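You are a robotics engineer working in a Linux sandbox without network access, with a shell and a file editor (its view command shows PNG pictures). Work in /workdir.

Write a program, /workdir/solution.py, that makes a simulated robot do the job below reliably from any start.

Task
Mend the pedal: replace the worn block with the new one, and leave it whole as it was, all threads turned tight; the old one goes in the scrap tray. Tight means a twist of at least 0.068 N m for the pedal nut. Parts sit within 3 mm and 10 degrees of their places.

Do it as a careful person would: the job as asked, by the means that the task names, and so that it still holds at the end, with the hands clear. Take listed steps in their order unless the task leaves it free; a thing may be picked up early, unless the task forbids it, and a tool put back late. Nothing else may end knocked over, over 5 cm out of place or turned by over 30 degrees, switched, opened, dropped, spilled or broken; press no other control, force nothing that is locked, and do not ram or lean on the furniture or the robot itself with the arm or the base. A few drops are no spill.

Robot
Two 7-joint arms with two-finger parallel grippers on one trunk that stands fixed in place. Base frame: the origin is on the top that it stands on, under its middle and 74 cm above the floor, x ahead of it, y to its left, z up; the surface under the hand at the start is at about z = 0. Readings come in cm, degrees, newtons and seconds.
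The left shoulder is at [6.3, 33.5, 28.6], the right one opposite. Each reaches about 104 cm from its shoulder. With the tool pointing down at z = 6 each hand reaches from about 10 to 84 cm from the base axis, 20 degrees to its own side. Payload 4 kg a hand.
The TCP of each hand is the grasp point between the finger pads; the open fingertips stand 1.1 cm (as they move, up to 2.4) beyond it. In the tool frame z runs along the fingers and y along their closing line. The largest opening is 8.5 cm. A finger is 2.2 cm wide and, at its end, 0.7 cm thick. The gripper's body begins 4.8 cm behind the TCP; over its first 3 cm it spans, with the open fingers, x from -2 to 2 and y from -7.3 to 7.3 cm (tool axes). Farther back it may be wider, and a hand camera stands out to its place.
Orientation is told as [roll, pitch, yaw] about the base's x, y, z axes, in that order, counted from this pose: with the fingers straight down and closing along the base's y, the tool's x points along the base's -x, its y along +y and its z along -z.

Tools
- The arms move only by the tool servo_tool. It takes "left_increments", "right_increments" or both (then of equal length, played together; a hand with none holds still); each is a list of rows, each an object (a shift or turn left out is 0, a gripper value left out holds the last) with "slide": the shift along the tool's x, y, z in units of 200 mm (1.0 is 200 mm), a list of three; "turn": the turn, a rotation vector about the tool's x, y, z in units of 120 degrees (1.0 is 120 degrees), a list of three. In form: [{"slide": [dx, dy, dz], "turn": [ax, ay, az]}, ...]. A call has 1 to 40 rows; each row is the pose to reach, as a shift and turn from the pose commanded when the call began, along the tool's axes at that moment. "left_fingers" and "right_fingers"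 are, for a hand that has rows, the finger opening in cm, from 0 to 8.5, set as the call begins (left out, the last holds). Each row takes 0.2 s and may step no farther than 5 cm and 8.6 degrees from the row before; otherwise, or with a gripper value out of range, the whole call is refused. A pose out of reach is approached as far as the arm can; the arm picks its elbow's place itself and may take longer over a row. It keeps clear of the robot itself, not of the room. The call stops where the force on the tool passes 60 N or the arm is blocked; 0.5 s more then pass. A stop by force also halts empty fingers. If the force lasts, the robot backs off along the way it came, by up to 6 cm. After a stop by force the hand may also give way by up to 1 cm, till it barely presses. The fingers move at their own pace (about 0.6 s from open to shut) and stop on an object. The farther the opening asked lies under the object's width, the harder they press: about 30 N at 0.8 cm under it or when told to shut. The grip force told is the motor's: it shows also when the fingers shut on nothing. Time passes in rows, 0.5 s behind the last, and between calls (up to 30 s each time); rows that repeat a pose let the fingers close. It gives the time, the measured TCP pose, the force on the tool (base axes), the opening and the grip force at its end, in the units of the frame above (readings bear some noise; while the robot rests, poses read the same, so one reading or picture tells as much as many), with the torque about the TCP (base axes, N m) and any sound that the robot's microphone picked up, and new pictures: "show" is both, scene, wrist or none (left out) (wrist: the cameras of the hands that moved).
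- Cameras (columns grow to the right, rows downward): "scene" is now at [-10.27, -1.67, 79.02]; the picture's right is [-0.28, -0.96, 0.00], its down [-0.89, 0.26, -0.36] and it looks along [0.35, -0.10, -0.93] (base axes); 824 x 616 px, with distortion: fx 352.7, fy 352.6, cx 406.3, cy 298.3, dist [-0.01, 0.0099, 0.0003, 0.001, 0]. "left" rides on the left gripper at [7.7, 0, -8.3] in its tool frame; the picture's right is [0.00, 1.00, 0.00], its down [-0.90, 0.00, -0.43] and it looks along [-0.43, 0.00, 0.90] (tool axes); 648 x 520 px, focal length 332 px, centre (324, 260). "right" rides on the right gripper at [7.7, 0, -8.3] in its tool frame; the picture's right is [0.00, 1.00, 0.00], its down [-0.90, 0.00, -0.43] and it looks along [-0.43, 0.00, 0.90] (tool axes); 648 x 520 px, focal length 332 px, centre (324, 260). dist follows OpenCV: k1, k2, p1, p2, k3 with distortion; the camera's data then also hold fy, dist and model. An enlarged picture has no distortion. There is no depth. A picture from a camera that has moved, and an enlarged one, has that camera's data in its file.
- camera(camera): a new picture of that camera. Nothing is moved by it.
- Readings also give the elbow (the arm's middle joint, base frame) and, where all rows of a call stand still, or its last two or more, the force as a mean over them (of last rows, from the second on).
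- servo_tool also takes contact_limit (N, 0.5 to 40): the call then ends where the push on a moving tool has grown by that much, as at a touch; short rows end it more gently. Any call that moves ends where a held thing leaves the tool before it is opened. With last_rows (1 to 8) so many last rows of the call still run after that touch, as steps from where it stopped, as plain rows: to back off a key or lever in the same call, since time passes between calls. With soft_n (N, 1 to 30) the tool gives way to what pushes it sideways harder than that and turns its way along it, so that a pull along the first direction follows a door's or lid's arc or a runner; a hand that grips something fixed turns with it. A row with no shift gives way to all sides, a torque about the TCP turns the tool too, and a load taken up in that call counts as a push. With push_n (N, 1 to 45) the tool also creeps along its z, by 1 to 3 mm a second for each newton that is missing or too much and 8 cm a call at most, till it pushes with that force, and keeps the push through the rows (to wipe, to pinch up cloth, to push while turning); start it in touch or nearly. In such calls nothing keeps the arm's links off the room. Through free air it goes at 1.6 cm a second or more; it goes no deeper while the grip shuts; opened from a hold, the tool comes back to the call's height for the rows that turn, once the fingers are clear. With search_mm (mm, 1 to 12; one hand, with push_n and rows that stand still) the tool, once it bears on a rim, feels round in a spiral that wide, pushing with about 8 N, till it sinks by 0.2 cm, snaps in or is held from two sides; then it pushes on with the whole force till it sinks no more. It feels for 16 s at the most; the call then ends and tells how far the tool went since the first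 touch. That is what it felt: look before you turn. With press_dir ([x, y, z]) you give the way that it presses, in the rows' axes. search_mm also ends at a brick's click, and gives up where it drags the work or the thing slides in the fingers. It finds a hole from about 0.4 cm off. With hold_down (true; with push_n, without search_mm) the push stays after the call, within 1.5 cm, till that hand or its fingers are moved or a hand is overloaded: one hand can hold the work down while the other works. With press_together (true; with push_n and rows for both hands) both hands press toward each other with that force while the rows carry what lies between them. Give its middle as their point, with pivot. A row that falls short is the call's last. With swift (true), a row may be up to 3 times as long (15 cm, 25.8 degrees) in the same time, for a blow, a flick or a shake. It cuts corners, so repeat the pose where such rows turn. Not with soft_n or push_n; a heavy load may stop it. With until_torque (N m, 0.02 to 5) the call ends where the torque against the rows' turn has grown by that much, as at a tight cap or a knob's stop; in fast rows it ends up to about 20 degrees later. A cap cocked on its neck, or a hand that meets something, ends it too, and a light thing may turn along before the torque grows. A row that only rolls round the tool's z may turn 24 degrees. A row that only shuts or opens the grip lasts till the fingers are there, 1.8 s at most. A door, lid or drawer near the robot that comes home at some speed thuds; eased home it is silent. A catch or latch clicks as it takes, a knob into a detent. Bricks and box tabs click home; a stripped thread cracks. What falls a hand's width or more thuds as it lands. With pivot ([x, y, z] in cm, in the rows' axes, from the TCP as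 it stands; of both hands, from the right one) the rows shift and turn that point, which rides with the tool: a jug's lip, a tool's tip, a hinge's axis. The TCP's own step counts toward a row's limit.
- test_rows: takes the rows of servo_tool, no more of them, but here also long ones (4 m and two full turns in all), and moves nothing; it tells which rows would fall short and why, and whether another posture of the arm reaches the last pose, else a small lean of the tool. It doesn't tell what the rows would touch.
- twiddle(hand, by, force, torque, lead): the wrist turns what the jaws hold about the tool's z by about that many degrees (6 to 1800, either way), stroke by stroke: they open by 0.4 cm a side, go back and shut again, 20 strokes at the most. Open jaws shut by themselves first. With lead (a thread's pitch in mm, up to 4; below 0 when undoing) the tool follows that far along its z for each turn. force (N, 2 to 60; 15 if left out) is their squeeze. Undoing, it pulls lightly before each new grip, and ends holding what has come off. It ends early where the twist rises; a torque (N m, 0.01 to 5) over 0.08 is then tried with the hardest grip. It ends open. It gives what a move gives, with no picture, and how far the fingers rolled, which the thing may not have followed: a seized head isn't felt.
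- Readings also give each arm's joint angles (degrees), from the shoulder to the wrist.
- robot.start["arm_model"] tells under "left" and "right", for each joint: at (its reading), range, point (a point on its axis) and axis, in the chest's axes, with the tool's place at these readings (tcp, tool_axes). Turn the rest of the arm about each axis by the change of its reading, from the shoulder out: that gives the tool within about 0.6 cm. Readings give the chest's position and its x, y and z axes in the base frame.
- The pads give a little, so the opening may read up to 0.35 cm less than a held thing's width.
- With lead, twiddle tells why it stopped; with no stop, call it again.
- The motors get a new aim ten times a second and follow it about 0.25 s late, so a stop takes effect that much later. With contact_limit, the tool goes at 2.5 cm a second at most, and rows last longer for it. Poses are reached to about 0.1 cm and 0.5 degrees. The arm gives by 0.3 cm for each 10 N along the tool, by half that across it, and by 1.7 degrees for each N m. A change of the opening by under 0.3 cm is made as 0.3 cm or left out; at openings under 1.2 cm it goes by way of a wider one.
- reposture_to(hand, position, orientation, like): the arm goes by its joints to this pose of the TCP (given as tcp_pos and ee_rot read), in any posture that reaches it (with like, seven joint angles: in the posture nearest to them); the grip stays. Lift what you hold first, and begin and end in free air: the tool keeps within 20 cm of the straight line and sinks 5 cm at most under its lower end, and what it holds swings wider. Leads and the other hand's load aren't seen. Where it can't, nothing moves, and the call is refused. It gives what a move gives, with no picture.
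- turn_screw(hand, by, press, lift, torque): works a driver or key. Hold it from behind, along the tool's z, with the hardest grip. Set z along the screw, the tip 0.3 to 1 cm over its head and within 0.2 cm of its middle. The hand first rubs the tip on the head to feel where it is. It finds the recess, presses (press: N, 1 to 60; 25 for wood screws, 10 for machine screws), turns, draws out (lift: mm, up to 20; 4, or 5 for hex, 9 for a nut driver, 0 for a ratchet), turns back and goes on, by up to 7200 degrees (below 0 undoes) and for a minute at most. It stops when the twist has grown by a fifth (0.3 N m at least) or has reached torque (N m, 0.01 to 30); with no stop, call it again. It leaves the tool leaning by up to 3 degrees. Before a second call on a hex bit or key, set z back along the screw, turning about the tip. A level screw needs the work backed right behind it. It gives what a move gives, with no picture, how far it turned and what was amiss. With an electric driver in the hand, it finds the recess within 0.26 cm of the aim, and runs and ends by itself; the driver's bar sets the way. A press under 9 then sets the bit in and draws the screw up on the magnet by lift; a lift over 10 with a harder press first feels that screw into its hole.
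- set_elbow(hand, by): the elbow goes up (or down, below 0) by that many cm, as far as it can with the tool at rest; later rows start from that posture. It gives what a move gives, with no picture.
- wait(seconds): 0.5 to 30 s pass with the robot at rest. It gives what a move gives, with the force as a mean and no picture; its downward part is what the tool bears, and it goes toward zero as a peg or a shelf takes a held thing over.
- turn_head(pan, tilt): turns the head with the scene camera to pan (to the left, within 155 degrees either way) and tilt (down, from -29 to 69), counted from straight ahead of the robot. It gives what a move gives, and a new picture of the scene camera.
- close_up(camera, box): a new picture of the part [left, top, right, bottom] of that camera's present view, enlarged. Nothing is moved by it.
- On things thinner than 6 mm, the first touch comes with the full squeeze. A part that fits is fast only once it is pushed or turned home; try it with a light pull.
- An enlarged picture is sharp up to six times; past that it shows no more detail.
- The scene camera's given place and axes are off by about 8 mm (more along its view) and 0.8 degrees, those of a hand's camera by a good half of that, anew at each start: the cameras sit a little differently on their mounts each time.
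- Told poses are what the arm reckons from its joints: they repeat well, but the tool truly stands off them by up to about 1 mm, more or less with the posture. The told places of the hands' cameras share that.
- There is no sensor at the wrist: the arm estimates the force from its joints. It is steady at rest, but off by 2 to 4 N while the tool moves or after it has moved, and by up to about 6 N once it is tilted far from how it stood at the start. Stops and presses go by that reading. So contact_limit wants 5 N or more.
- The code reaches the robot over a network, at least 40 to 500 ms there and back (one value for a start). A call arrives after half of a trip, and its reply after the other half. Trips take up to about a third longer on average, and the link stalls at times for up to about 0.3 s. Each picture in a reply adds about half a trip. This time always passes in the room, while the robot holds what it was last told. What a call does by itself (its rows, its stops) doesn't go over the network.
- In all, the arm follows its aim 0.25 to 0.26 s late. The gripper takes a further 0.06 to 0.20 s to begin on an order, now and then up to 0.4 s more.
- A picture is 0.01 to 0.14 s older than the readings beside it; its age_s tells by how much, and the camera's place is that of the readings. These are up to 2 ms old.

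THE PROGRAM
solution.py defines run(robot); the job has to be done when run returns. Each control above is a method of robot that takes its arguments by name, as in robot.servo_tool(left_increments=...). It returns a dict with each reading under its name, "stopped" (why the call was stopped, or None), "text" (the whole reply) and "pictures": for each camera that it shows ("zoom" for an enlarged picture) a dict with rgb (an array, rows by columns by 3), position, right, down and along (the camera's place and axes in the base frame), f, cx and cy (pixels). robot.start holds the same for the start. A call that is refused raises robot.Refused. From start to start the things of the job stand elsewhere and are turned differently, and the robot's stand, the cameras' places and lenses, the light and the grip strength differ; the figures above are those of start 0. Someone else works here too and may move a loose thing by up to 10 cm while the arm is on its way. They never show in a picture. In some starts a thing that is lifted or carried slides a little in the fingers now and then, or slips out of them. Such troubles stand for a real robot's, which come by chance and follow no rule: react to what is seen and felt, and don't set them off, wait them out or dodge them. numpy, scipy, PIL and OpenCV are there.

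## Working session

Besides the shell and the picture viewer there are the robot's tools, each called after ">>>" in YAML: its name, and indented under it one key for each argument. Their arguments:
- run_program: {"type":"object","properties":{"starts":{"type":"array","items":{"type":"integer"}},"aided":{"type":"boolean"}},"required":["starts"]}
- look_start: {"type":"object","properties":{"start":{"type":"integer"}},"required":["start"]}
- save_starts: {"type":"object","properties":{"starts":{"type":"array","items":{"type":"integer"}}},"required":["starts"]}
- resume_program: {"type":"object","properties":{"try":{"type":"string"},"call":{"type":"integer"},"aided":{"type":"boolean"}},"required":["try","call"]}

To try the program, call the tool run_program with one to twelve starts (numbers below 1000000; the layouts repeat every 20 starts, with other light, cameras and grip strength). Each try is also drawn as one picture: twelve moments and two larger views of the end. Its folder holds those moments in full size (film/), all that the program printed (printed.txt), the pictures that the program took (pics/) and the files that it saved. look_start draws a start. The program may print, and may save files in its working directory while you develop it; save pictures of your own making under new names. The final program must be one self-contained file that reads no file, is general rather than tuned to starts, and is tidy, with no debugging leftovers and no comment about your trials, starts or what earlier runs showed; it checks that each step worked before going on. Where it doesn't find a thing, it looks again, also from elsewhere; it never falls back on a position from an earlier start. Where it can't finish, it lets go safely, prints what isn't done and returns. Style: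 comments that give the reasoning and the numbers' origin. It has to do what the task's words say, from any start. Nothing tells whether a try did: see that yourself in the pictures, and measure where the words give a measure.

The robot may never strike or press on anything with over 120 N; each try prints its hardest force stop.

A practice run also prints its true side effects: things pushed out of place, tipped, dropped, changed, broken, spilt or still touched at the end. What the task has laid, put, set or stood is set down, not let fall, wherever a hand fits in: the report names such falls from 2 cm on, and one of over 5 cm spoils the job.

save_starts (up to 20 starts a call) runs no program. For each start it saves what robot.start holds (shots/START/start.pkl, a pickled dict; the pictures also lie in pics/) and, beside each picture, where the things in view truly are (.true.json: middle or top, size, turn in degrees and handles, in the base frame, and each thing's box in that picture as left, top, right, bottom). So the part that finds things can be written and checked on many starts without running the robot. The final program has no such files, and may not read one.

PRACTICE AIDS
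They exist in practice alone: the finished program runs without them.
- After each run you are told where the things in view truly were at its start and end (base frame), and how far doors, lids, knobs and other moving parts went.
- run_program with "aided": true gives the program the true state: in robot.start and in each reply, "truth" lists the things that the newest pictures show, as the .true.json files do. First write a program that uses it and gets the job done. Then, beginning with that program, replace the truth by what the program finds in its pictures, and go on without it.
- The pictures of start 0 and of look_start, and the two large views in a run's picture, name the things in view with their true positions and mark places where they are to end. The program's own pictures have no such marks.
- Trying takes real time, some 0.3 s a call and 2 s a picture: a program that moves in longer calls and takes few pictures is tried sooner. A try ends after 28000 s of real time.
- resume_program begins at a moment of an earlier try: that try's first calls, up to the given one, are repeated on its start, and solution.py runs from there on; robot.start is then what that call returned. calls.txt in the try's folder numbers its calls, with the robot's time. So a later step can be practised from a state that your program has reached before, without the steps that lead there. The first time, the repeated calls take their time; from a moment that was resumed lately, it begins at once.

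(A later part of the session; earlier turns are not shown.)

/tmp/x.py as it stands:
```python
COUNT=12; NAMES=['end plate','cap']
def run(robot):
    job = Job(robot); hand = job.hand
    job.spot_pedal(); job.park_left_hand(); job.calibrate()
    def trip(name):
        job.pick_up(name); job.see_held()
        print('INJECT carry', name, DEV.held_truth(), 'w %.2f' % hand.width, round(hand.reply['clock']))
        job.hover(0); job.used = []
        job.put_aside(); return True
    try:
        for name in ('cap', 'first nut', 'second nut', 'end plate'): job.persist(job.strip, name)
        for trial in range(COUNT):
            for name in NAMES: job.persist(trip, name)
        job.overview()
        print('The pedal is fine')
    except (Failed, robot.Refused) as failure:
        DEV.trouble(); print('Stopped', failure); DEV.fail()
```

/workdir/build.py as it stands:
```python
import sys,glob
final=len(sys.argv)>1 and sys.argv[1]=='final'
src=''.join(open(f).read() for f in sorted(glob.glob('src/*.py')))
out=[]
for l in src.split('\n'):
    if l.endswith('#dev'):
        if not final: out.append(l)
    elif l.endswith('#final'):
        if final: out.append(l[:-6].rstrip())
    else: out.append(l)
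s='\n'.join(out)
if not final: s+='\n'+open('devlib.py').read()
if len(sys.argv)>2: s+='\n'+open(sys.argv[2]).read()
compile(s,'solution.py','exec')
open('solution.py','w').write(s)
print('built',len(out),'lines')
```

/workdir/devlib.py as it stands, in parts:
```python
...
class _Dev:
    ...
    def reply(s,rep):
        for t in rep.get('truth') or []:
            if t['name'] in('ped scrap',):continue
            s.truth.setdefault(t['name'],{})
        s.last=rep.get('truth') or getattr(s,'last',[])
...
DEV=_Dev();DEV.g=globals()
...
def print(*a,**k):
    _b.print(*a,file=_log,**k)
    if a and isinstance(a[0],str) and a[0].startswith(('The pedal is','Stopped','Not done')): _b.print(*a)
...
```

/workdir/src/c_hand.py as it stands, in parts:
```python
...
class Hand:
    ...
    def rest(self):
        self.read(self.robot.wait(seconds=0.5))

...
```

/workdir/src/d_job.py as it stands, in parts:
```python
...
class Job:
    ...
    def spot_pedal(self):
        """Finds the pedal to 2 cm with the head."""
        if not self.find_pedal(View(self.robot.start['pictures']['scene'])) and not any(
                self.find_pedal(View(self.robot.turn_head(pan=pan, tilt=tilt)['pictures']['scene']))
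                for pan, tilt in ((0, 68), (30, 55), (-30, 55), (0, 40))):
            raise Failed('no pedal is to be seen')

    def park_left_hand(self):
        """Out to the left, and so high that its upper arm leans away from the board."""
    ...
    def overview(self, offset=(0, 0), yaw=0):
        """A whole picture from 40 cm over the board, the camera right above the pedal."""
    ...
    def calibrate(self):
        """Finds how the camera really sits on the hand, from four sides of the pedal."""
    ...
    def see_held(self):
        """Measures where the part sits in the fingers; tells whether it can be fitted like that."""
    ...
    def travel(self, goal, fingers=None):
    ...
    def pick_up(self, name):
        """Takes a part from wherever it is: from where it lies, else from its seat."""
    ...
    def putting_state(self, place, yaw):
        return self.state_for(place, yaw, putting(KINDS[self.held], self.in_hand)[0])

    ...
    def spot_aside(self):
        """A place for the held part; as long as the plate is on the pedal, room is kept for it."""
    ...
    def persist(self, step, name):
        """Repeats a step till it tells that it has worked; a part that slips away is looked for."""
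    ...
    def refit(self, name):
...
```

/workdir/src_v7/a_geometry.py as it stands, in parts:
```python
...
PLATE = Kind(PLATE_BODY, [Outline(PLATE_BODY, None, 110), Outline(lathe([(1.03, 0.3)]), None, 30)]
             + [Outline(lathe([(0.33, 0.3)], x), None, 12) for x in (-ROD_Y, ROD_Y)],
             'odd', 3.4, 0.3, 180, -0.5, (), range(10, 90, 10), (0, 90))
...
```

>>> run_program:
  starts: [7,19,2,113,130,15]
  aided: true

```text
start 7: the program ran to its end; ended at 1873 s after 991 calls; force stops 0; side effects: none; picture: runs/057_start7/film.png
truly, at the start (base frame, cm): rubber block middle [23.5, 21.3, 9.4], turned -90.0 degrees; new block middle [24.5, 9.9, 4.7], turned -1.0 degrees; end plate middle [23.5, 18.0, 13.3], turned -90.0 degrees; pedal nut middle [23.5, 21.3, 14.0], turned -90.0 degrees; pedal nut middle [23.5, 14.7, 14.0], turned -90.0 degrees; pedal cap middle [23.5, 18.0, 14.2], turned -90.0 degrees; worn block middle [23.5, 14.7, 9.4], turned -90.0 degrees; ped scrap top [23.0, 1.5, 1.3], turned -90.0 degrees; pedal leaflet middle [47.0, 8.5, 13.3], turned -92.0 degrees; scrap tray middle [23.0, 1.5, 2.3], turned -90.0 degrees; pedal body middle [23.5, 18.0, 7.5], turned -90.0 degrees; pedal board middle [23.0, 18.0, 0.8], turned -90.0 degrees
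truly, at the end (base frame, cm): rubber block middle [23.6, 21.3, 9.4], turned -90.0 degrees; new block middle [24.5, 9.9, 4.7], turned -1.0 degrees; end plate middle [27.1, -11.0, 0.2], turned 60.0 degrees; pedal nut middle [31.1, -17.1, 0.6], turned -120.0 degrees; pedal nut middle [17.4, -6.0, 0.6], turned -35.0 degrees; pedal cap middle [29.1, 30.0, 1.6], turned 140.0 degrees; worn block middle [23.6, 14.7, 9.4], turned -90.0 degrees; ped scrap top [23.4, 1.2, 1.3], turned -91.0 degrees; pedal body middle [23.6, 18.0, 7.5], turned -90.0 degrees; pedal leaflet middle [47.0, 8.5, 13.3], turned -92.0 degrees; pedal board middle [23.0, 18.0, 0.8], turned -90.0 degrees; scrap tray middle [23.4, 1.2, 2.3], turned -91.0 degrees
The pedal is fine

start 19: the program ran to its end; ended at 1065 s after 731 calls; force stops 0; side effects: none; picture: runs/057_start19/film.png
truly, at the start (base frame, cm): rubber block middle [28.5, 11.3, 9.4], turned -90.0 degrees; new block middle [29.9, 16.7, 4.7], turned -134.0 degrees; end plate middle [28.5, 8.0, 13.3], turned -90.0 degrees; pedal nut middle [28.5, 11.3, 14.0], turned -90.0 degrees; pedal nut middle [28.5, 4.7, 14.0], turned -90.0 degrees; pedal cap middle [28.5, 8.0, 14.2], turned -90.0 degrees; worn block middle [28.5, 4.7, 9.4], turned -90.0 degrees; ped scrap top [28.0, -8.5, 1.3], turned -90.0 degrees; pedal leaflet middle [49.4, 9.8, 13.3], turned -89.0 degrees; scrap tray middle [28.0, -8.5, 2.3], turned -90.0 degrees; pedal body middle [28.5, 8.0, 7.5], turned -90.0 degrees; pedal board middle [28.0, 8.0, 0.8], turned -90.0 degrees
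truly, at the end (base frame, cm): rubber block middle [28.4, 11.3, 9.4], turned -90.0 degrees; new block middle [20.8, 1.0, 4.7], turned 0.0 degrees; end plate middle [36.0, 8.3, 1.1], turned -90.0 degrees; pedal nut middle [30.0, -17.9, 0.6], turned -1.0 degrees; pedal nut middle [21.0, 18.1, 1.5], turned 89.0 degrees; pedal cap middle [33.0, 28.0, 1.6], turned 153.0 degrees; worn block middle [28.4, 4.7, 9.4], turned -90.0 degrees; ped scrap top [28.0, -8.5, 1.3], turned -90.0 degrees; pedal body middle [28.4, 8.0, 7.5], turned -90.0 degrees; scrap tray middle [28.0, -8.5, 2.3], turned -90.0 degrees; pedal board middle [28.0, 8.0, 0.8], turned -90.0 degrees; pedal leaflet middle [49.4, 9.8, 13.3], turned -89.0 degrees
Stopped there is no room to grasp the end plate

start 2: the program ran to its end; ended at 1296 s after 772 calls; force stops 0; side effects: none; picture: runs/057_start2/film.png
truly, at the start (base frame, cm): rubber block middle [28.5, 6.3, 9.4], turned -90.0 degrees; new block middle [35.2, 3.7, 4.7], turned 100.0 degrees; end plate middle [28.5, 3.0, 13.3], turned -90.0 degrees; pedal nut middle [28.5, 6.3, 14.0], turned -90.0 degrees; pedal nut middle [28.5, -0.3, 14.0], turned -90.0 degrees; pedal cap middle [28.5, 3.0, 14.2], turned -90.0 degrees; worn block middle [28.5, -0.3, 9.4], turned -90.0 degrees; ped scrap top [28.0, -13.5, 1.3], turned -90.0 degrees; pedal leaflet middle [53.2, 8.8, 13.3], turned -100.0 degrees; scrap tray middle [28.0, -13.5, 2.3], turned -90.0 degrees; pedal body middle [28.5, 3.0, 7.5], turned -90.0 degrees; pedal board middle [28.0, 3.0, 0.8], turned -90.0 degrees
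truly, at the end (base frame, cm): rubber block middle [28.5, 6.3, 9.4], turned -90.0 degrees; new block middle [35.2, 3.7, 4.7], turned 100.0 degrees; end plate middle [22.8, 14.0, 1.1], turned -60.0 degrees; pedal nut middle [24.8, 22.0, 1.5], turned -61.0 degrees; pedal nut middle [29.8, 21.0, 1.5], turned -150.0 degrees; pedal cap middle [33.9, 16.0, 1.6], turned -151.0 degrees; worn block middle [28.6, -0.3, 9.4], turned -90.0 degrees; ped scrap top [28.0, -13.5, 1.3], turned -90.0 degrees; pedal body middle [28.6, 3.0, 7.5], turned -90.0 degrees; pedal leaflet middle [53.2, 8.8, 13.3], turned -100.0 degrees; pedal board middle [28.0, 3.0, 0.8], turned -90.0 degrees; scrap tray middle [28.0, -13.5, 2.3], turned -90.0 degrees
The pedal is fine

start 113: the program ran to its end; ended at 1612 s after 827 calls; force stops 0; side effects: none; picture: runs/057_start113/film.png
truly, at the start (base frame, cm): rubber block middle [28.5, 11.3, 9.4], turned -90.0 degrees; new block middle [36.4, 25.0, 4.7], turned -55.0 degrees; end plate middle [28.5, 8.0, 13.3], turned -90.0 degrees; pedal nut middle [28.5, 11.3, 14.0], turned -90.0 degrees; pedal nut middle [28.5, 4.7, 14.0], turned -90.0 degrees; pedal cap middle [28.5, 8.0, 14.2], turned -90.0 degrees; worn block middle [28.5, 4.7, 9.4], turned -90.0 degrees; ped scrap top [28.0, -8.5, 1.3], turned -90.0 degrees; pedal leaflet middle [51.1, 2.9, 13.3], turned -92.0 degrees; scrap tray middle [28.0, -8.5, 2.3], turned -90.0 degrees; pedal body middle [28.5, 8.0, 7.5], turned -90.0 degrees; pedal board middle [28.0, 8.0, 0.8], turned -90.0 degrees
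truly, at the end (base frame, cm): rubber block middle [28.5, 11.3, 9.4], turned -90.0 degrees; new block middle [36.4, 25.0, 4.7], turned -55.0 degrees; end plate middle [22.9, 19.0, 1.1], turned 119.0 degrees; pedal nut middle [30.9, -19.0, 0.6], turned 0.0 degrees; pedal nut middle [34.0, 19.0, 1.5], turned -120.0 degrees; pedal cap middle [23.9, 26.0, 1.6], turned -84.0 degrees; worn block middle [28.5, 4.7, 9.4], turned -90.0 degrees; ped scrap top [28.0, -8.5, 1.3], turned -90.0 degrees; pedal leaflet middle [51.1, 2.9, 13.3], turned -92.0 degrees; pedal body middle [28.5, 8.0, 7.5], turned -90.0 degrees; pedal board middle [28.0, 8.0, 0.8], turned -90.0 degrees; scrap tray middle [28.0, -8.5, 2.3], turned -90.0 degrees
The pedal is fine

start 130: the program ran to its end; ended at 7124 s after 3353 calls; force stops 0; side effects: none; picture: runs/057_start130/film.png
truly, at the start (base frame, cm): rubber block middle [23.5, 11.3, 9.4], turned -90.0 degrees; new block middle [29.2, 19.1, 4.7], turned -31.0 degrees; end plate middle [23.5, 8.0, 13.3], turned -90.0 degrees; pedal nut middle [23.5, 11.3, 14.0], turned -90.0 degrees; pedal nut middle [23.5, 4.7, 14.0], turned -90.0 degrees; pedal cap middle [23.5, 8.0, 14.2], turned -90.0 degrees; worn block middle [23.5, 4.7, 9.4], turned -90.0 degrees; ped scrap top [23.0, -8.5, 1.3], turned -90.0 degrees; pedal leaflet middle [47.5, 1.2, 13.3], turned -88.0 degrees; scrap tray middle [23.0, -8.5, 2.3], turned -90.0 degrees; pedal body middle [23.5, 8.0, 7.5], turned -90.0 degrees; pedal board middle [23.0, 8.0, 0.8], turned -90.0 degrees
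truly, at the end (base frame, cm): rubber block middle [23.7, 11.2, 9.4], turned -90.0 degrees; new block middle [29.3, 19.1, 4.7], turned -32.0 degrees; end plate middle [27.9, -0.2, 2.6], turned 158.0 degrees; pedal nut middle [16.2, 17.1, 1.5], turned 60.0 degrees; pedal cap middle [20.2, 22.1, 1.6], turned 63.0 degrees; worn block middle [23.7, 4.6, 9.4], turned -90.0 degrees; ped scrap top [22.6, -8.3, 1.3], turned -83.0 degrees; pedal body middle [23.7, 7.9, 7.5], turned -90.0 degrees; pedal board middle [23.1, 8.0, 0.8], turned -90.0 degrees; scrap tray middle [22.6, -8.3, 2.3], turned -83.0 degrees; pedal leaflet middle [47.5, 1.2, 13.3], turned -88.0 degrees
Stopped the end plate could not be picked up

start 15: the program ran to its end; ended at 1604 s after 772 calls; force stops 0; side effects: none; picture: runs/057_start15/film.png
truly, at the start (base frame, cm): rubber block middle [28.5, 6.3, 9.4], turned -90.0 degrees; new block middle [34.6, 21.9, 4.7], turned 76.0 degrees; end plate middle [28.5, 3.0, 13.3], turned -90.0 degrees; pedal nut middle [28.5, 6.3, 14.0], turned -90.0 degrees; pedal nut middle [28.5, -0.3, 14.0], turned -90.0 degrees; pedal cap middle [28.5, 3.0, 14.2], turned -90.0 degrees; worn block middle [28.5, -0.3, 9.4], turned -90.0 degrees; ped scrap top [28.0, -13.5, 1.3], turned -90.0 degrees; pedal leaflet middle [51.8, 8.1, 13.3], turned -89.0 degrees; scrap tray middle [28.0, -13.5, 2.3], turned -90.0 degrees; pedal body middle [28.5, 3.0, 7.5], turned -90.0 degrees; pedal board middle [28.0, 3.0, 0.8], turned -90.0 degrees
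truly, at the end (base frame, cm): rubber block middle [28.6, 6.3, 9.4], turned -90.0 degrees; new block middle [34.6, 21.9, 4.7], turned 76.0 degrees; end plate middle [22.9, 14.1, 1.1], turned -90.0 degrees; pedal nut middle [24.9, 29.0, 0.6], turned 0.0 degrees; pedal nut middle [33.9, 14.1, 1.5], turned -150.0 degrees; pedal cap middle [32.9, -22.9, 0.7], turned -92.0 degrees; worn block middle [28.6, -0.3, 9.4], turned -90.0 degrees; ped scrap top [28.0, -13.5, 1.3], turned -90.0 degrees; pedal leaflet middle [51.8, 8.1, 13.3], turned -89.0 degrees; pedal body middle [28.6, 3.0, 7.5], turned -90.0 degrees; pedal board middle [28.0, 3.0, 0.8], turned -90.0 degrees; scrap tray middle [28.0, -13.5, 2.3], turned -90.0 degrees
The pedal is fine
```

```bash
cd /workdir && for d in runs/057_start*; do echo "== $d plate carries $(grep -c 'INJECT carry end' $d/log.txt) cap $(grep -c 'INJECT carry cap' $d/log.txt)"; grep -E 'INJECT carry end' $d/log.txt | sed 's/.*foot~\[//; s/\].*//' | awk '{printf "%s/%s ",$1,$3}'; echo; grep -E 'TROUBLE|Stopped|DRAG |SHORT|DROPPED|SLID |MOVED end' $d/log.txt | sed 's/| pedal \[.*//; s/: p .*//; s/ from \[[^]]*\]//' | cut -c1-150 | uniq | head -14; done
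```

```text
== runs/057_start113 plate carries 15 cap 12
-0.11/2.35 -0.03/2.36 0.01/2.36 -0.1/2.29 0.05/2.3 -0.03/2.28 -0.04/2.39 0.02/2.41 -0.07/2.39 -0.02/2.31 -0./2.36 -0.03/2.36 -0.02/2.31 -0.02/2.35 -0.03/2.34 
   SLID end plate [-0.03 -0.02  2.2 ] t0 -> [ 0.5  -0.1  18.15] t0 at 466.3 (held 2.5 s)
[ 466.3] DROPPED end plate
   SLID end plate [-0.04 -0.    2.27] t0 -> [ 2.41 -2.01 18.19] t0 at 500.2 (held 6.6 s)
[ 500.2] DROPPED end plate
   SLID end plate [-0.03 -0.05  2.19] t0 -> [-0.61 -4.87 16.72] t104 at 534.9 (held 6.9 s)
[ 534.9] DROPPED end plate
   SLID cap [-0.08 -0.02  1.66] t0 -> [-0.07 -0.06  2.18] t0 at 704.5 (held 9.4 s)
   SLID cap [-0.02 -0.02  1.65] t0 -> [ 0.01 -0.03  1.6 ] t3 at 1585.8 (held 4.5 s)
== runs/057_start130 plate carries 18 cap 10
-0.03/2.4 0.06/2.33 0.1/1.03 -0.02/2.32 -0.08/2.39 -0.08/2.39 0.62/1.85 -0.12/2.37 -0.09/2.36 -0.04/2.33 -0.04/2.29 -0.05/2.34 -0.02/2.38 -0.12/2.28 -0.09/2.37 0.12/2.36 0.34/2.34 -0.01/2.3 
[ 410.5] DROPPED end plate
   MOVED end plate [ 31.8 -21.1   0.2] -> [ 25.6 -25.2   0.2] y-117 t0 at 458.7 tcp [31.84, -21.15, 3.97]
[ 532.5] DRAG end plate by [4.5 0. ]
   MOVED end plate [ 25.5 -25.1   0.2] -> [ 29.3 -25.6   0.2] y-114 t0 at 535.5 tcp [29.62, -25.46, 2.59]
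[ 555.3] DROPPED end plate
[ 613.6] SHORT of [  28.8  -25.1    5.8 -115.4   -7. ]
[ 653.6] DRAG end plate by [4.5 0. ]
   MOVED end plate [ 29.  -25.7   0.2] -> [ 32.3 -25.8   0.2] y-120 t0 at 656.6 tcp [32.61, -25.66, 2.58]
   SLID end plate [-0.03 -0.01  2.15] t0 -> [-6.09 -2.29 17.97] t178 at 681.8 (held 3.8 s)
[ 681.8] DROPPED end plate
   SLID end plate [ 0.06 -0.    2.18] t180 -> [-6.83 -2.88 16.52] t162 at 727.4 (held 2.4 s)
[ 727.4] DROPPED end plate
   SLID end plate [-0.03  0.02  2.16] t180 -> [0.08 0.29 2.98] t180 at 963.9 (held 12.2 s)
[ 963.9] DROPPED end plate
== runs/057_start15 plate carries 12 cap 12
-0.09/2.29 0./2.29 -0.01/2.41 0.02/2.33 -0.04/2.34 0.04/2.27 -0.04/2.35 0.06/2.3 0.01/2.3 -0.08/2.32 -0.06/2.3 -0.05/2.33 
== runs/057_start19 plate carries 7 cap 6
-0.07/2.32 -0./2.25 -0.17/2.34 -0.17/2.29 -0.01/2.23 -0.08/2.25 -0.09/2.32 
   MOVED end plate [24.  25.1  1.1] -> [25.4 19.   1.1] y-90 t0 at 495.9 tcp [23.87, 25.18, 4.68]
[ 520.2] DRAG end plate by [-0.8  4.4]
   MOVED end plate [25.5 19.   1.1] -> [24.8 22.5  1.1] y-90 t0 at 523.2 tcp [24.59, 23.48, 3.5]
[ 571.5] DRAG end plate by [0.5 3. ]
   MOVED end plate [24.8 22.5  1.1] -> [25.2 24.7  1.1] y-90 t0 at 573.8 tcp [25.29, 25.43, 3.49]
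   SLID cap [-0.09  0.06  1.62] t1 -> [-0.04  0.09  1.2 ] t1 at 794.1 (held 8.8 s)
   SLID end plate [-0.09  0.11  2.17] t1 -> [ 0.36  7.43 17.29] t13 at 984.3 (held 3.5 s)
[ 984.3] DROPPED end plate
   SLID new block [-0.    0.12  4.12] t1 -> [-0.11  0.02  4.54] t0 at 1024.4 (held 6.9 s)
   TROUBLE make_room <- pick_up <- trip <- persist <run_path>.Failed: there is no room to grasp the end plate
   TROUBLE make_room <- pick_up <- trip <- persist <- run <run_path>.Failed: there is no room to grasp the end plate
Stopped there is no room to grasp the end plate
== runs/057_start2 plate carries 12 cap 12
-0.06/2.36 -0.05/2.28 -0.09/2.29 -0.08/2.32 -0.09/2.36 -0.02/2.35 -0.04/2.35 -0.06/2.3 -0.09/2.37 -0.03/2.3 -0.06/2.36 -0.04/2.33 
== runs/057_start7 plate carries 18 cap 12
-0.04/2.35 0.79/2.01 0.05/2.28 -0.11/2.39 -0.05/2.33 0.65/2.37 -0.11/2.37 0.02/2.3 0./2.27 0.03/1.75 0.04/2.27 0.02/1.76 0.02/2.33 -0.05/2.35 -0.03/2.37 -0.03/2.37 -0.02/2.37 -0./2.3 
   SLID end plate [-0.04  0.03  2.2 ] t0 -> [-0.09  4.78 18.38] t9 at 441.6 (held 2.6 s)
[ 441.6] DROPPED end plate
   SLID end plate [0.79 0.05 1.86] t9 -> [ 0.72 -0.04  1.87] t6 at 515.8 (held 5.1 s)
   SLID cap [-0.03  0.01  1.65] t0 -> [-0.04  0.01  1.99] t2 at 648.5 (held 8.9 s)
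   SLID cap [-0.01  0.01  1.97] t3 -> [-0.03  0.03  1.94] t0 at 654.4 (held 14.8 s)
   SLID end plate [-0.08 -0.03  2.2 ] t0 -> [ 0.28 -3.09  9.63] t176 at 775.5 (held 9.4 s)
[ 775.5] DROPPED end plate
[ 844.7] SHORT of [  24.4   -9.7    5.8 -129.     7.3]
   SLID end plate [0.65 0.05 2.22] t180 -> [-3.83 -4.1  18.89] t14 at 865.6 (held 2.7 s)
[ 865.6] DROPPED end plate
[ 926.5] DRAG end plate by [ 2.2 -3.9]
   MOVED end plate [18.4 -7.8  0.9] -> [ 19.9 -10.2   0.2] y-176 t0 at 929.5 tcp [20.75, -12.23, 2.69]
   SLID end plate [-0.08  0.01  2.22] t0 -> [0.09 0.06 5.46] t0 at 1132.7 (held 4.9 s)
[1132.7] DROPPED end plate
```

```bash
cd /workdir && cat > carry2.py <<'EOF'
def run(robot):
    job = Job(robot); hand = job.hand
    job.spot_pedal(); job.park_left_hand(); job.calibrate()
    PLATE.grip = -1.0
    def trip(name):
        job.pick_up(name); job.see_held()
        print('INJECT carry', name, DEV.held_truth(), 'w %.2f' % hand.width, round(hand.reply['clock']))
        place, yaw = job.spot_aside()
        job.travel(job.putting_state(place, yaw) + (0, 0, 1.5, 0, 0)); job.see_held(); job.rest = hand.rest()
        return job.refit(name)
    try:
        for name in ('cap', 'first nut', 'second nut'): job.persist(job.strip, name)
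        for trial in range(COUNT): job.persist(trip, 'end plate')
        job.overview()
        print('The pedal is fine')
    except (Failed, robot.Refused) as failure:
        DEV.trouble(); print('Stopped', failure); DEV.fail()
EOF
(echo "COUNT=14"; cat carry2.py) > /tmp/x.py && python3 build.py dev /tmp/x.py
```

```text
built 1809 lines
```

>>> run_program:
  starts: [7,19,113,130]
  aided: true

```text
start 7: the program ran to its end; ended at 6213 s after 2624 calls; force stops 0; side effects: none; picture: runs/058_start7/film.png
truly, at the start (base frame, cm): rubber block middle [23.5, 21.3, 9.4], turned -90.0 degrees; new block middle [24.5, 9.9, 4.7], turned -1.0 degrees; end plate middle [23.5, 18.0, 13.3], turned -90.0 degrees; pedal nut middle [23.5, 21.3, 14.0], turned -90.0 degrees; pedal nut middle [23.5, 14.7, 14.0], turned -90.0 degrees; pedal cap middle [23.5, 18.0, 14.2], turned -90.0 degrees; worn block middle [23.5, 14.7, 9.4], turned -90.0 degrees; ped scrap top [23.0, 1.5, 1.3], turned -90.0 degrees; pedal leaflet middle [47.0, 8.5, 13.3], turned -92.0 degrees; scrap tray middle [23.0, 1.5, 2.3], turned -90.0 degrees; pedal body middle [23.5, 18.0, 7.5], turned -90.0 degrees; pedal board middle [23.0, 18.0, 0.8], turned -90.0 degrees
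truly, at the end (base frame, cm): rubber block middle [23.7, 21.3, 9.4], turned -91.0 degrees; new block middle [24.5, 9.9, 4.7], turned -1.0 degrees; end plate middle [23.4, 18.2, 15.8], turned -93.0 degrees; pedal cap middle [30.1, 30.0, 1.6], turned 174.0 degrees; worn block middle [23.6, 14.7, 9.4], turned -91.0 degrees; ped scrap top [23.0, 1.5, 1.3], turned -90.0 degrees; pedal body middle [23.7, 18.0, 7.5], turned -91.0 degrees; pedal board middle [23.0, 18.0, 0.8], turned -90.0 degrees; scrap tray middle [23.0, 1.5, 2.3], turned -90.0 degrees; pedal leaflet middle [47.0, 8.5, 13.3], turned -92.0 degrees
Stopped the end plate could not be picked up

start 19: the program ran to its end; ended at 1784 s after 889 calls; force stops 0; side effects: none; picture: runs/058_start19/film.png
truly, at the start (base frame, cm): rubber block middle [28.5, 11.3, 9.4], turned -90.0 degrees; new block middle [29.9, 16.7, 4.7], turned -134.0 degrees; end plate middle [28.5, 8.0, 13.3], turned -90.0 degrees; pedal nut middle [28.5, 11.3, 14.0], turned -90.0 degrees; pedal nut middle [28.5, 4.7, 14.0], turned -90.0 degrees; pedal cap middle [28.5, 8.0, 14.2], turned -90.0 degrees; worn block middle [28.5, 4.7, 9.4], turned -90.0 degrees; ped scrap top [28.0, -8.5, 1.3], turned -90.0 degrees; pedal leaflet middle [49.4, 9.8, 13.3], turned -89.0 degrees; scrap tray middle [28.0, -8.5, 2.3], turned -90.0 degrees; pedal body middle [28.5, 8.0, 7.5], turned -90.0 degrees; pedal board middle [28.0, 8.0, 0.8], turned -90.0 degrees
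truly, at the end (base frame, cm): rubber block middle [28.4, 11.4, 9.4], turned -90.0 degrees; new block middle [29.8, 16.7, 4.7], turned -134.0 degrees; end plate middle [28.4, 8.1, 13.4], turned 90.0 degrees; pedal nut middle [29.8, -17.9, 0.6], turned 0.0 degrees; pedal nut middle [20.9, 18.1, 1.5], turned 90.0 degrees; pedal cap middle [33.0, 26.1, 1.6], turned -120.0 degrees; worn block middle [28.4, 4.8, 9.4], turned -90.0 degrees; ped scrap top [27.9, -8.3, 1.3], turned -90.0 degrees; pedal leaflet middle [49.4, 9.8, 13.3], turned -89.0 degrees; pedal body middle [28.4, 8.1, 7.5], turned -90.0 degrees; pedal board middle [27.9, 8.0, 0.8], turned -90.0 degrees; scrap tray middle [27.9, -8.3, 2.3], turned -90.0 degrees
The pedal is fine

start 113: the program ran to its end; ended at 1329 s after 612 calls; force stops 0; side effects: none; picture: runs/058_start113/film.png
truly, at the start (base frame, cm): rubber block middle [28.5, 11.3, 9.4], turned -90.0 degrees; new block middle [36.4, 25.0, 4.7], turned -55.0 degrees; end plate middle [28.5, 8.0, 13.3], turned -90.0 degrees; pedal nut middle [28.5, 11.3, 14.0], turned -90.0 degrees; pedal nut middle [28.5, 4.7, 14.0], turned -90.0 degrees; pedal cap middle [28.5, 8.0, 14.2], turned -90.0 degrees; worn block middle [28.5, 4.7, 9.4], turned -90.0 degrees; ped scrap top [28.0, -8.5, 1.3], turned -90.0 degrees; pedal leaflet middle [51.1, 2.9, 13.3], turned -92.0 degrees; scrap tray middle [28.0, -8.5, 2.3], turned -90.0 degrees; pedal body middle [28.5, 8.0, 7.5], turned -90.0 degrees; pedal board middle [28.0, 8.0, 0.8], turned -90.0 degrees
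truly, at the end (base frame, cm): rubber block middle [27.3, 11.3, 9.4], turned -86.0 degrees; new block middle [36.1, 24.9, 4.7], turned -55.0 degrees; end plate middle [21.8, 5.4, 1.1], turned -90.0 degrees; pedal nut middle [31.1, -19.1, 0.6], turned 0.0 degrees; pedal nut middle [33.8, 19.0, 1.5], turned -120.0 degrees; pedal cap middle [27.8, 27.0, 1.6], turned -159.0 degrees; worn block middle [27.6, 4.7, 9.4], turned -89.0 degrees; ped scrap top [27.9, -8.5, 1.3], turned -90.0 degrees; pedal body middle [27.5, 8.0, 7.5], turned -88.0 degrees; pedal board middle [27.7, 8.0, 0.8], turned -90.0 degrees; scrap tray middle [27.9, -8.5, 2.3], turned -90.0 degrees; pedal leaflet middle [51.1, 2.9, 13.3], turned -92.0 degrees
Stopped the end plate could not be picked up

start 130: the program ran to its end; ended at 1030 s after 557 calls; force stops 0; side effects: none; picture: runs/058_start130/film.png
truly, at the start (base frame, cm): rubber block middle [23.5, 11.3, 9.4], turned -90.0 degrees; new block middle [29.2, 19.1, 4.7], turned -31.0 degrees; end plate middle [23.5, 8.0, 13.3], turned -90.0 degrees; pedal nut middle [23.5, 11.3, 14.0], turned -90.0 degrees; pedal nut middle [23.5, 4.7, 14.0], turned -90.0 degrees; pedal cap middle [23.5, 8.0, 14.2], turned -90.0 degrees; worn block middle [23.5, 4.7, 9.4], turned -90.0 degrees; ped scrap top [23.0, -8.5, 1.3], turned -90.0 degrees; pedal leaflet middle [47.5, 1.2, 13.3], turned -88.0 degrees; scrap tray middle [23.0, -8.5, 2.3], turned -90.0 degrees; pedal body middle [23.5, 8.0, 7.5], turned -90.0 degrees; pedal board middle [23.0, 8.0, 0.8], turned -90.0 degrees
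truly, at the end (base frame, cm): rubber block middle [23.6, 11.3, 9.4], turned -89.0 degrees; new block middle [29.3, 19.1, 4.7], turned -31.0 degrees; end plate middle [23.6, 8.0, 13.4], turned -89.0 degrees; pedal nut middle [15.2, 16.0, 1.5], turned 90.0 degrees; pedal nut middle [29.2, 29.0, 1.5], turned -1.0 degrees; pedal cap middle [23.2, 27.0, 1.6], turned -90.0 degrees; worn block middle [23.7, 4.7, 9.4], turned -89.0 degrees; ped scrap top [23.1, -8.5, 1.3], turned -90.0 degrees; pedal body middle [23.6, 8.0, 7.5], turned -89.0 degrees; pedal leaflet middle [47.5, 1.2, 13.3], turned -88.0 degrees; pedal board middle [23.1, 8.0, 0.8], turned -90.0 degrees; scrap tray middle [23.1, -8.5, 2.3], turned -90.0 degrees
The pedal is fine
```

```bash
cd /workdir; ls; ls runs | tail -20; wc -l src/*.py
```

```text
build.py
cal.py
carry.py
carry2.py
col.py
devlib.py
drop.py
drop_new.py
drop_top.py
drop_worn.py
ed.py
exp17.py
final_v1.py
grid.py
lib0.py
mont.py
off.py
pics
rep.sh
rep2.sh
runs
shots
solution.py
src
src_v1
src_v2
src_v3
src_v4
src_v5
src_v6
src_v7
start0
t1.py
tip_new.py
twist.py
v
vis.py
wtest.py
054_start9
055_start1
055_start4
055_start9
056_start1
056_start13
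056_start14
056_start19
056_start5
056_start7
057_start113
057_start130
057_start15
057_start19
057_start2
057_start7
058_start113
058_start130
058_start19
058_start7
  191 src/a_geometry.py
  215 src/b_vision.py
  228 src/c_hand.py
 1176 src/d_job.py
 1810 total
```

```bash
cd /workdir; cat carry2.py; for d in runs/058_*; do echo == $d; grep -E 'INJECT|DROPPED|SLID |TROUBLE' $d/log.txt | cut -c1-200 | head -70; done
```

```text
def run(robot):
    job = Job(robot); hand = job.hand
    job.spot_pedal(); job.park_left_hand(); job.calibrate()
    PLATE.grip = -1.0
    def trip(name):
        job.pick_up(name); job.see_held()
        print('INJECT carry', name, DEV.held_truth(), 'w %.2f' % hand.width, round(hand.reply['clock']))
        place, yaw = job.spot_aside()
        job.travel(job.putting_state(place, yaw) + (0, 0, 1.5, 0, 0)); job.see_held(); job.rest = hand.rest()
        return job.refit(name)
    try:
        for name in ('cap', 'first nut', 'second nut'): job.persist(job.strip, name)
        for trial in range(COUNT): job.persist(trip, 'end plate')
        job.overview()
        print('The pedal is fine')
    except (Failed, robot.Refused) as failure:
        DEV.trouble(); print('Stopped', failure); DEV.fail()
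== runs/058_start113
   SLID cap [-0.    0.03  1.78] t1 -> [0.   0.03 2.14] t0 at 78.7 (held 5.1 s)
INJECT carry end plate end plate foot~[-0.03  0.02  1.28] t2 (hand tilt 0) w 3.35 416
INJECT carry end plate end plate foot~[-0.04 -0.08  1.31] t1 (hand tilt 0) w 3.35 448
INJECT carry end plate end plate foot~[ 0.02 -0.    1.29] t0 (hand tilt 0) w 3.35 481
INJECT carry end plate end plate foot~[ 0.01 -0.02  1.37] t0 (hand tilt 0) w 3.35 513
   SLID end plate [ 0.02 -0.    1.17] t1 -> [ 0.05 -0.03  0.68] t5 at 523.6 (held 10.2 s)
   SLID end plate [ 0.11 -0.08  0.66] t5 -> [ 0.06 -0.04  0.57] t8 at 532.8 (held 19.4 s)
INJECT carry end plate end plate foot~[-0.04 -0.03  2.32] t0 (hand tilt 0) w 3.41 562
INJECT carry end plate end plate foot~[-0.05  0.03  1.35] t1 (hand tilt 0) w 3.35 594
INJECT carry end plate end plate foot~[-0.1  -0.07  1.31] t1 (hand tilt 0) w 3.35 628
   SLID end plate [-0.1  -0.07  1.06] t1 -> [-0.08 -0.07  0.56] t11 at 632.4 (held 4.5 s)
   SLID end plate [-0.12 -0.01  0.55] t13 -> [-0.17 -1.04 -0.59] t90 at 663.5 (held 35.6 s)
[ 663.5] DROPPED end plate: p [28.55  8.12 14.32] yaw -91.9 tilt -1.1 w 2.37 F [0.7 1.3 5.7] el [22.0, -16.09, 63.61]  
   TROUBLE pick_up <- trip <- persist <run_path>.Failed: the end plate could not be picked up
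   TROUBLE pick_up <- trip <- persist <run_path>.Failed: the end plate could not be picked up
   TROUBLE pick_up <- trip <- persist <run_path>.Failed: the end plate could not be picked up
   TROUBLE pick_up <- trip <- persist <- run <run_path>.Failed: the end plate could not be picked up
== runs/058_start130
INJECT carry end plate end plate foot~[ 0.05 -0.03  1.35] t1 (hand tilt 0) w 3.37 375
INJECT carry end plate end plate foot~[-0.02 -0.07  1.33] t0 (hand tilt -0) w 3.37 404
INJECT carry end plate end plate foot~[0.07 0.   2.34] t0 (hand tilt 0) w 3.40 492
INJECT carry end plate end plate foot~[-0.05  0.02  1.41] t1 (hand tilt -0) w 3.37 522
INJECT carry end plate end plate foot~[0.06 0.03 1.39] t1 (hand tilt 0) w 3.37 554
   SLID end plate [0.06 0.03 1.14] t1 -> [0.15 0.01 0.82] t3 at 559.3 (held 5.8 s)
   SLID end plate [0.13 0.02 0.75] t3 -> [-0.13 -0.05  0.61] t2 at 566.2 (held 12.7 s)
INJECT carry end plate end plate foot~[ 0.06 -0.01  1.33] t1 (hand tilt 0) w 3.37 600
INJECT carry end plate end plate foot~[0.   0.04 1.37] t1 (hand tilt 0) w 3.37 631
INJECT carry end plate end plate foot~[ 0.08 -0.    1.29] t1 (hand tilt 0) w 3.37 687
   SLID end plate [ 0.08 -0.    1.14] t1 -> [ 0.09 -0.03  1.69] t4 at 693.4 (held 6.1 s)
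   SLID end plate [ 0.07 -0.02  1.6 ] t4 -> [ 0.09 -0.01  1.6 ] t7 at 700.4 (held 13.1 s)
INJECT carry end plate end plate foot~[ 0.   -0.02  1.34] t2 (hand tilt 0) w 3.37 718
INJECT carry end plate end plate foot~[ 0.01 -0.03  1.29] t0 (hand tilt 0) w 3.37 755
   SLID end plate [-0.05  0.01  1.16] t1 -> [-0.05 -0.01  0.72] t1 at 768.4 (held 13.4 s)
INJECT carry end plate end plate foot~[-0.09 -0.01  2.35] t0 (hand tilt 0) w 3.40 845
INJECT carry end plate end plate foot~[ 0.03 -0.01  1.39] t1 (hand tilt 0) w 3.37 878
INJECT carry end plate end plate foot~[ 0.06 -0.    1.27] t1 (hand tilt -0) w 3.37 908
INJECT carry end plate end plate foot~[-0.01  0.    1.3 ] t2 (hand tilt -0) w 3.37 944
INJECT carry end plate end plate foot~[0.1  0.03 1.3 ] t2 (hand tilt 1) w 3.37 975
INJECT carry end plate end plate foot~[-0.03 -0.04  1.6 ] t2 (hand tilt 0) w 3.37 1004
   SLID end plate [-0.03 -0.04  1.15] t0 -> [0.02 0.05 1.45] t2 at 1009.5 (held 5.3 s)
== runs/058_start19
INJECT carry end plate end plate foot~[-0.1   0.03  1.27] t0 (hand tilt 0) w 3.36 389
INJECT carry end plate end plate foot~[-0.01  0.09  1.22] t1 (hand tilt 0) w 3.36 417
INJECT carry end plate end plate foot~[0.02 0.05 1.21] t2 (hand tilt -0) w 3.36 453
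   SLID end plate [-0.01  0.08  0.93] t4 -> [-0.04  0.08  0.78] t1 at 487.8 (held 34.8 s)
INJECT carry end plate end plate foot~[-0.05  0.14  2.28] t0 (hand tilt 0) w 3.39 543
INJECT carry end plate end plate foot~[-0.03  0.06  1.2 ] t1 (hand tilt -0) w 3.36 572
   SLID end plate [-0.03  0.06  1.05] t1 -> [-0.08  0.06  0.7 ] t1 at 576.5 (held 4.5 s)
INJECT carry end plate end plate foot~[ 0.12 -0.06  2.19] t0 (hand tilt 0) w 3.39 664
   SLID end plate [0.11 0.04 2.04] t0 -> [-0.26 -3.97 18.25] t0 at 666.7 (held 2.7 s)
[ 666.7] DROPPED end plate: p [25.92 22.13 19.33] yaw -171.5 tilt -0.2 w 0.00 F [-0.3 -0.1 -0.6] el [17.1, -6.68, 59.51]  
INJECT carry end plate end plate foot~[-0.12 -0.07  2.27] t0 (hand tilt -0) w 3.39 735
INJECT carry end plate end plate foot~[-0.06  0.07  1.28] t0 (hand tilt 0) w 3.36 770
INJECT carry end plate end plate foot~[-0.06  0.04  2.26] t0 (hand tilt 0) w 3.39 864
   SLID end plate [-0.06 -0.03  2.15] t0 -> [ 0.53  0.57 16.88] t20 at 874.5 (held 11.0 s)
[ 874.5] DROPPED end plate: p [30.64 -8.88 19.38] yaw -153.0 tilt 0.0 w 0.00 F [-0.2 -0.4  0.7] el [15.21, -28.52, 69.39]  
INJECT carry end plate end plate foot~[-0.05  0.05  2.33] t0 (hand tilt -0) w 3.39 959
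   SLID end plate [-0.05  0.05  2.18] t0 -> [-1.61 -2.37 19.12] t1 at 964.9 (held 5.8 s)
[ 964.9] DROPPED end plate: p [ 32.52 -23.13  19.3 ] yaw -202.8 tilt -0.0 w 1.12 F [-0.4 -0.5 -0.3] el [10.1, -32.3, 70.49]  
INJECT carry end plate end plate foot~[-0.38  0.06  2.25] t0 (hand tilt 0) w 3.39 1033
   SLID end plate [-0.39  0.01  2.1 ] t0 -> [ 0.51  8.98 16.22] t26 at 1042.7 (held 9.5 s)
[1042.7] DROPPED end plate: p [ 32.27 -17.77  19.29] yaw -186.1 tilt -0.4 w 0.00 F [-0.6  0.3 -1.4] el [12.11, -30.78, 70.19]  
INJECT carry end plate end plate foot~[-0.04  0.01  2.31] t0 (hand tilt 0) w 3.39 1109
INJECT carry end plate end plate foot~[-0.01  0.11  1.17] t0 (hand tilt -0) w 3.36 1143
INJECT carry end plate end plate foot~[-0.04  0.07  1.23] t0 (hand tilt 0) w 3.36 1173
INJECT carry end plate end plate foot~[-0.03  0.11  1.31] t1 (hand tilt 0) w 3.36 1203
INJECT carry end plate end plate foot~[0.09 0.1  1.27] t1 (hand tilt -0) w 3.36 1233
[1328.9] DROPPED end plate: p [ 32.62 -23.8    3.82] yaw -236.9 tilt 0.2 w 0.00 F [-1.   1.1 -0.8] el [26.51, -29.1, 65.09]  
INJECT carry end plate end plate foot~[ 0.1  -0.06  2.3 ] t0 (hand tilt 0) w 3.39 1400
INJECT carry end plate end plate foot~[0.01 0.07 1.22] t2 (hand tilt -0) w 3.36 1432
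   SLID end plate [-0.11  0.09  0.97] t4 -> [-0.07  0.1   0.82] t1 at 1468.1 (held 35.6 s)
INJECT carry end plate end plate foot~[-0.08  0.1   2.27] t0 (hand tilt 0) w 3.39 1527
INJECT carry end plate end plate foot~[0.03 0.05 1.24] t1 (hand tilt 0) w 3.36 1562
INJECT carry end plate end plate foot~[-0.05  0.03  1.29] t1 (hand tilt 0) w 3.36 1595
INJECT carry end plate end plate foot~[-0.02  0.13  1.32] t0 (hand tilt -0) w 3.36 1630
   SLID end plate [-0.02  0.03  1.17] t0 -> [0.05 0.07 0.87] t1 at 1637.0 (held 7.1 s)
INJECT carry end plate end plate foot~[-0.04  0.03  2.3 ] t0 (hand tilt -0) w 3.39 1726
INJECT carry end plate end plate foot~[-0.02  0.06  1.25] t1 (hand tilt 0) w 3.36 1758
== runs/058_start7
INJECT carry end plate end plate foot~[-0.01  0.03  1.36] t0 (hand tilt 0) w 3.35 379
INJECT carry end plate end plate foot~[-0.1   0.05  2.36] t0 (hand tilt 0) w 3.40 470
   SLID end plate [-0.1   0.05  2.21] t0 -> [ 0.37 -0.    4.  ] t10 at 474.5 (held 4.4 s)
[ 474.5] DROPPED end plate: p [ 29.11 -12.96   4.7 ] yaw -90.2 tilt -0.1 w 0.00 F [-0.2  1.  -0.4] el [24.41, -22.99, 65.1]  
INJECT carry end plate end plate foot~[-0.06  0.01  1.74] t9 (hand tilt 0) w 3.40 522
   SLID end plate [-0.11  0.04  1.56] t13 -> [-0.17 -0.99  0.61] t90 at 542.5 (held 20.6 s)
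[ 542.5] DROPPED end plate: p [23.39 18.41 15.5 ] yaw -90.4 tilt -4.7 w 2.28 F [-2.7 -2.7  2.4] el [21.09, -7.8, 58.8]  
   TROUBLE pick_up <- trip <- persist <run_path>.Failed: the end plate could not be picked up
   TROUBLE pick_up <- trip <- persist <run_path>.Failed: the end plate could not be picked up
   TROUBLE pick_up <- trip <- persist <run_path>.Failed: the end plate could not be picked up
   TROUBLE pick_up <- trip <- persist <- run <run_path>.Failed: the end plate could not be picked up
```

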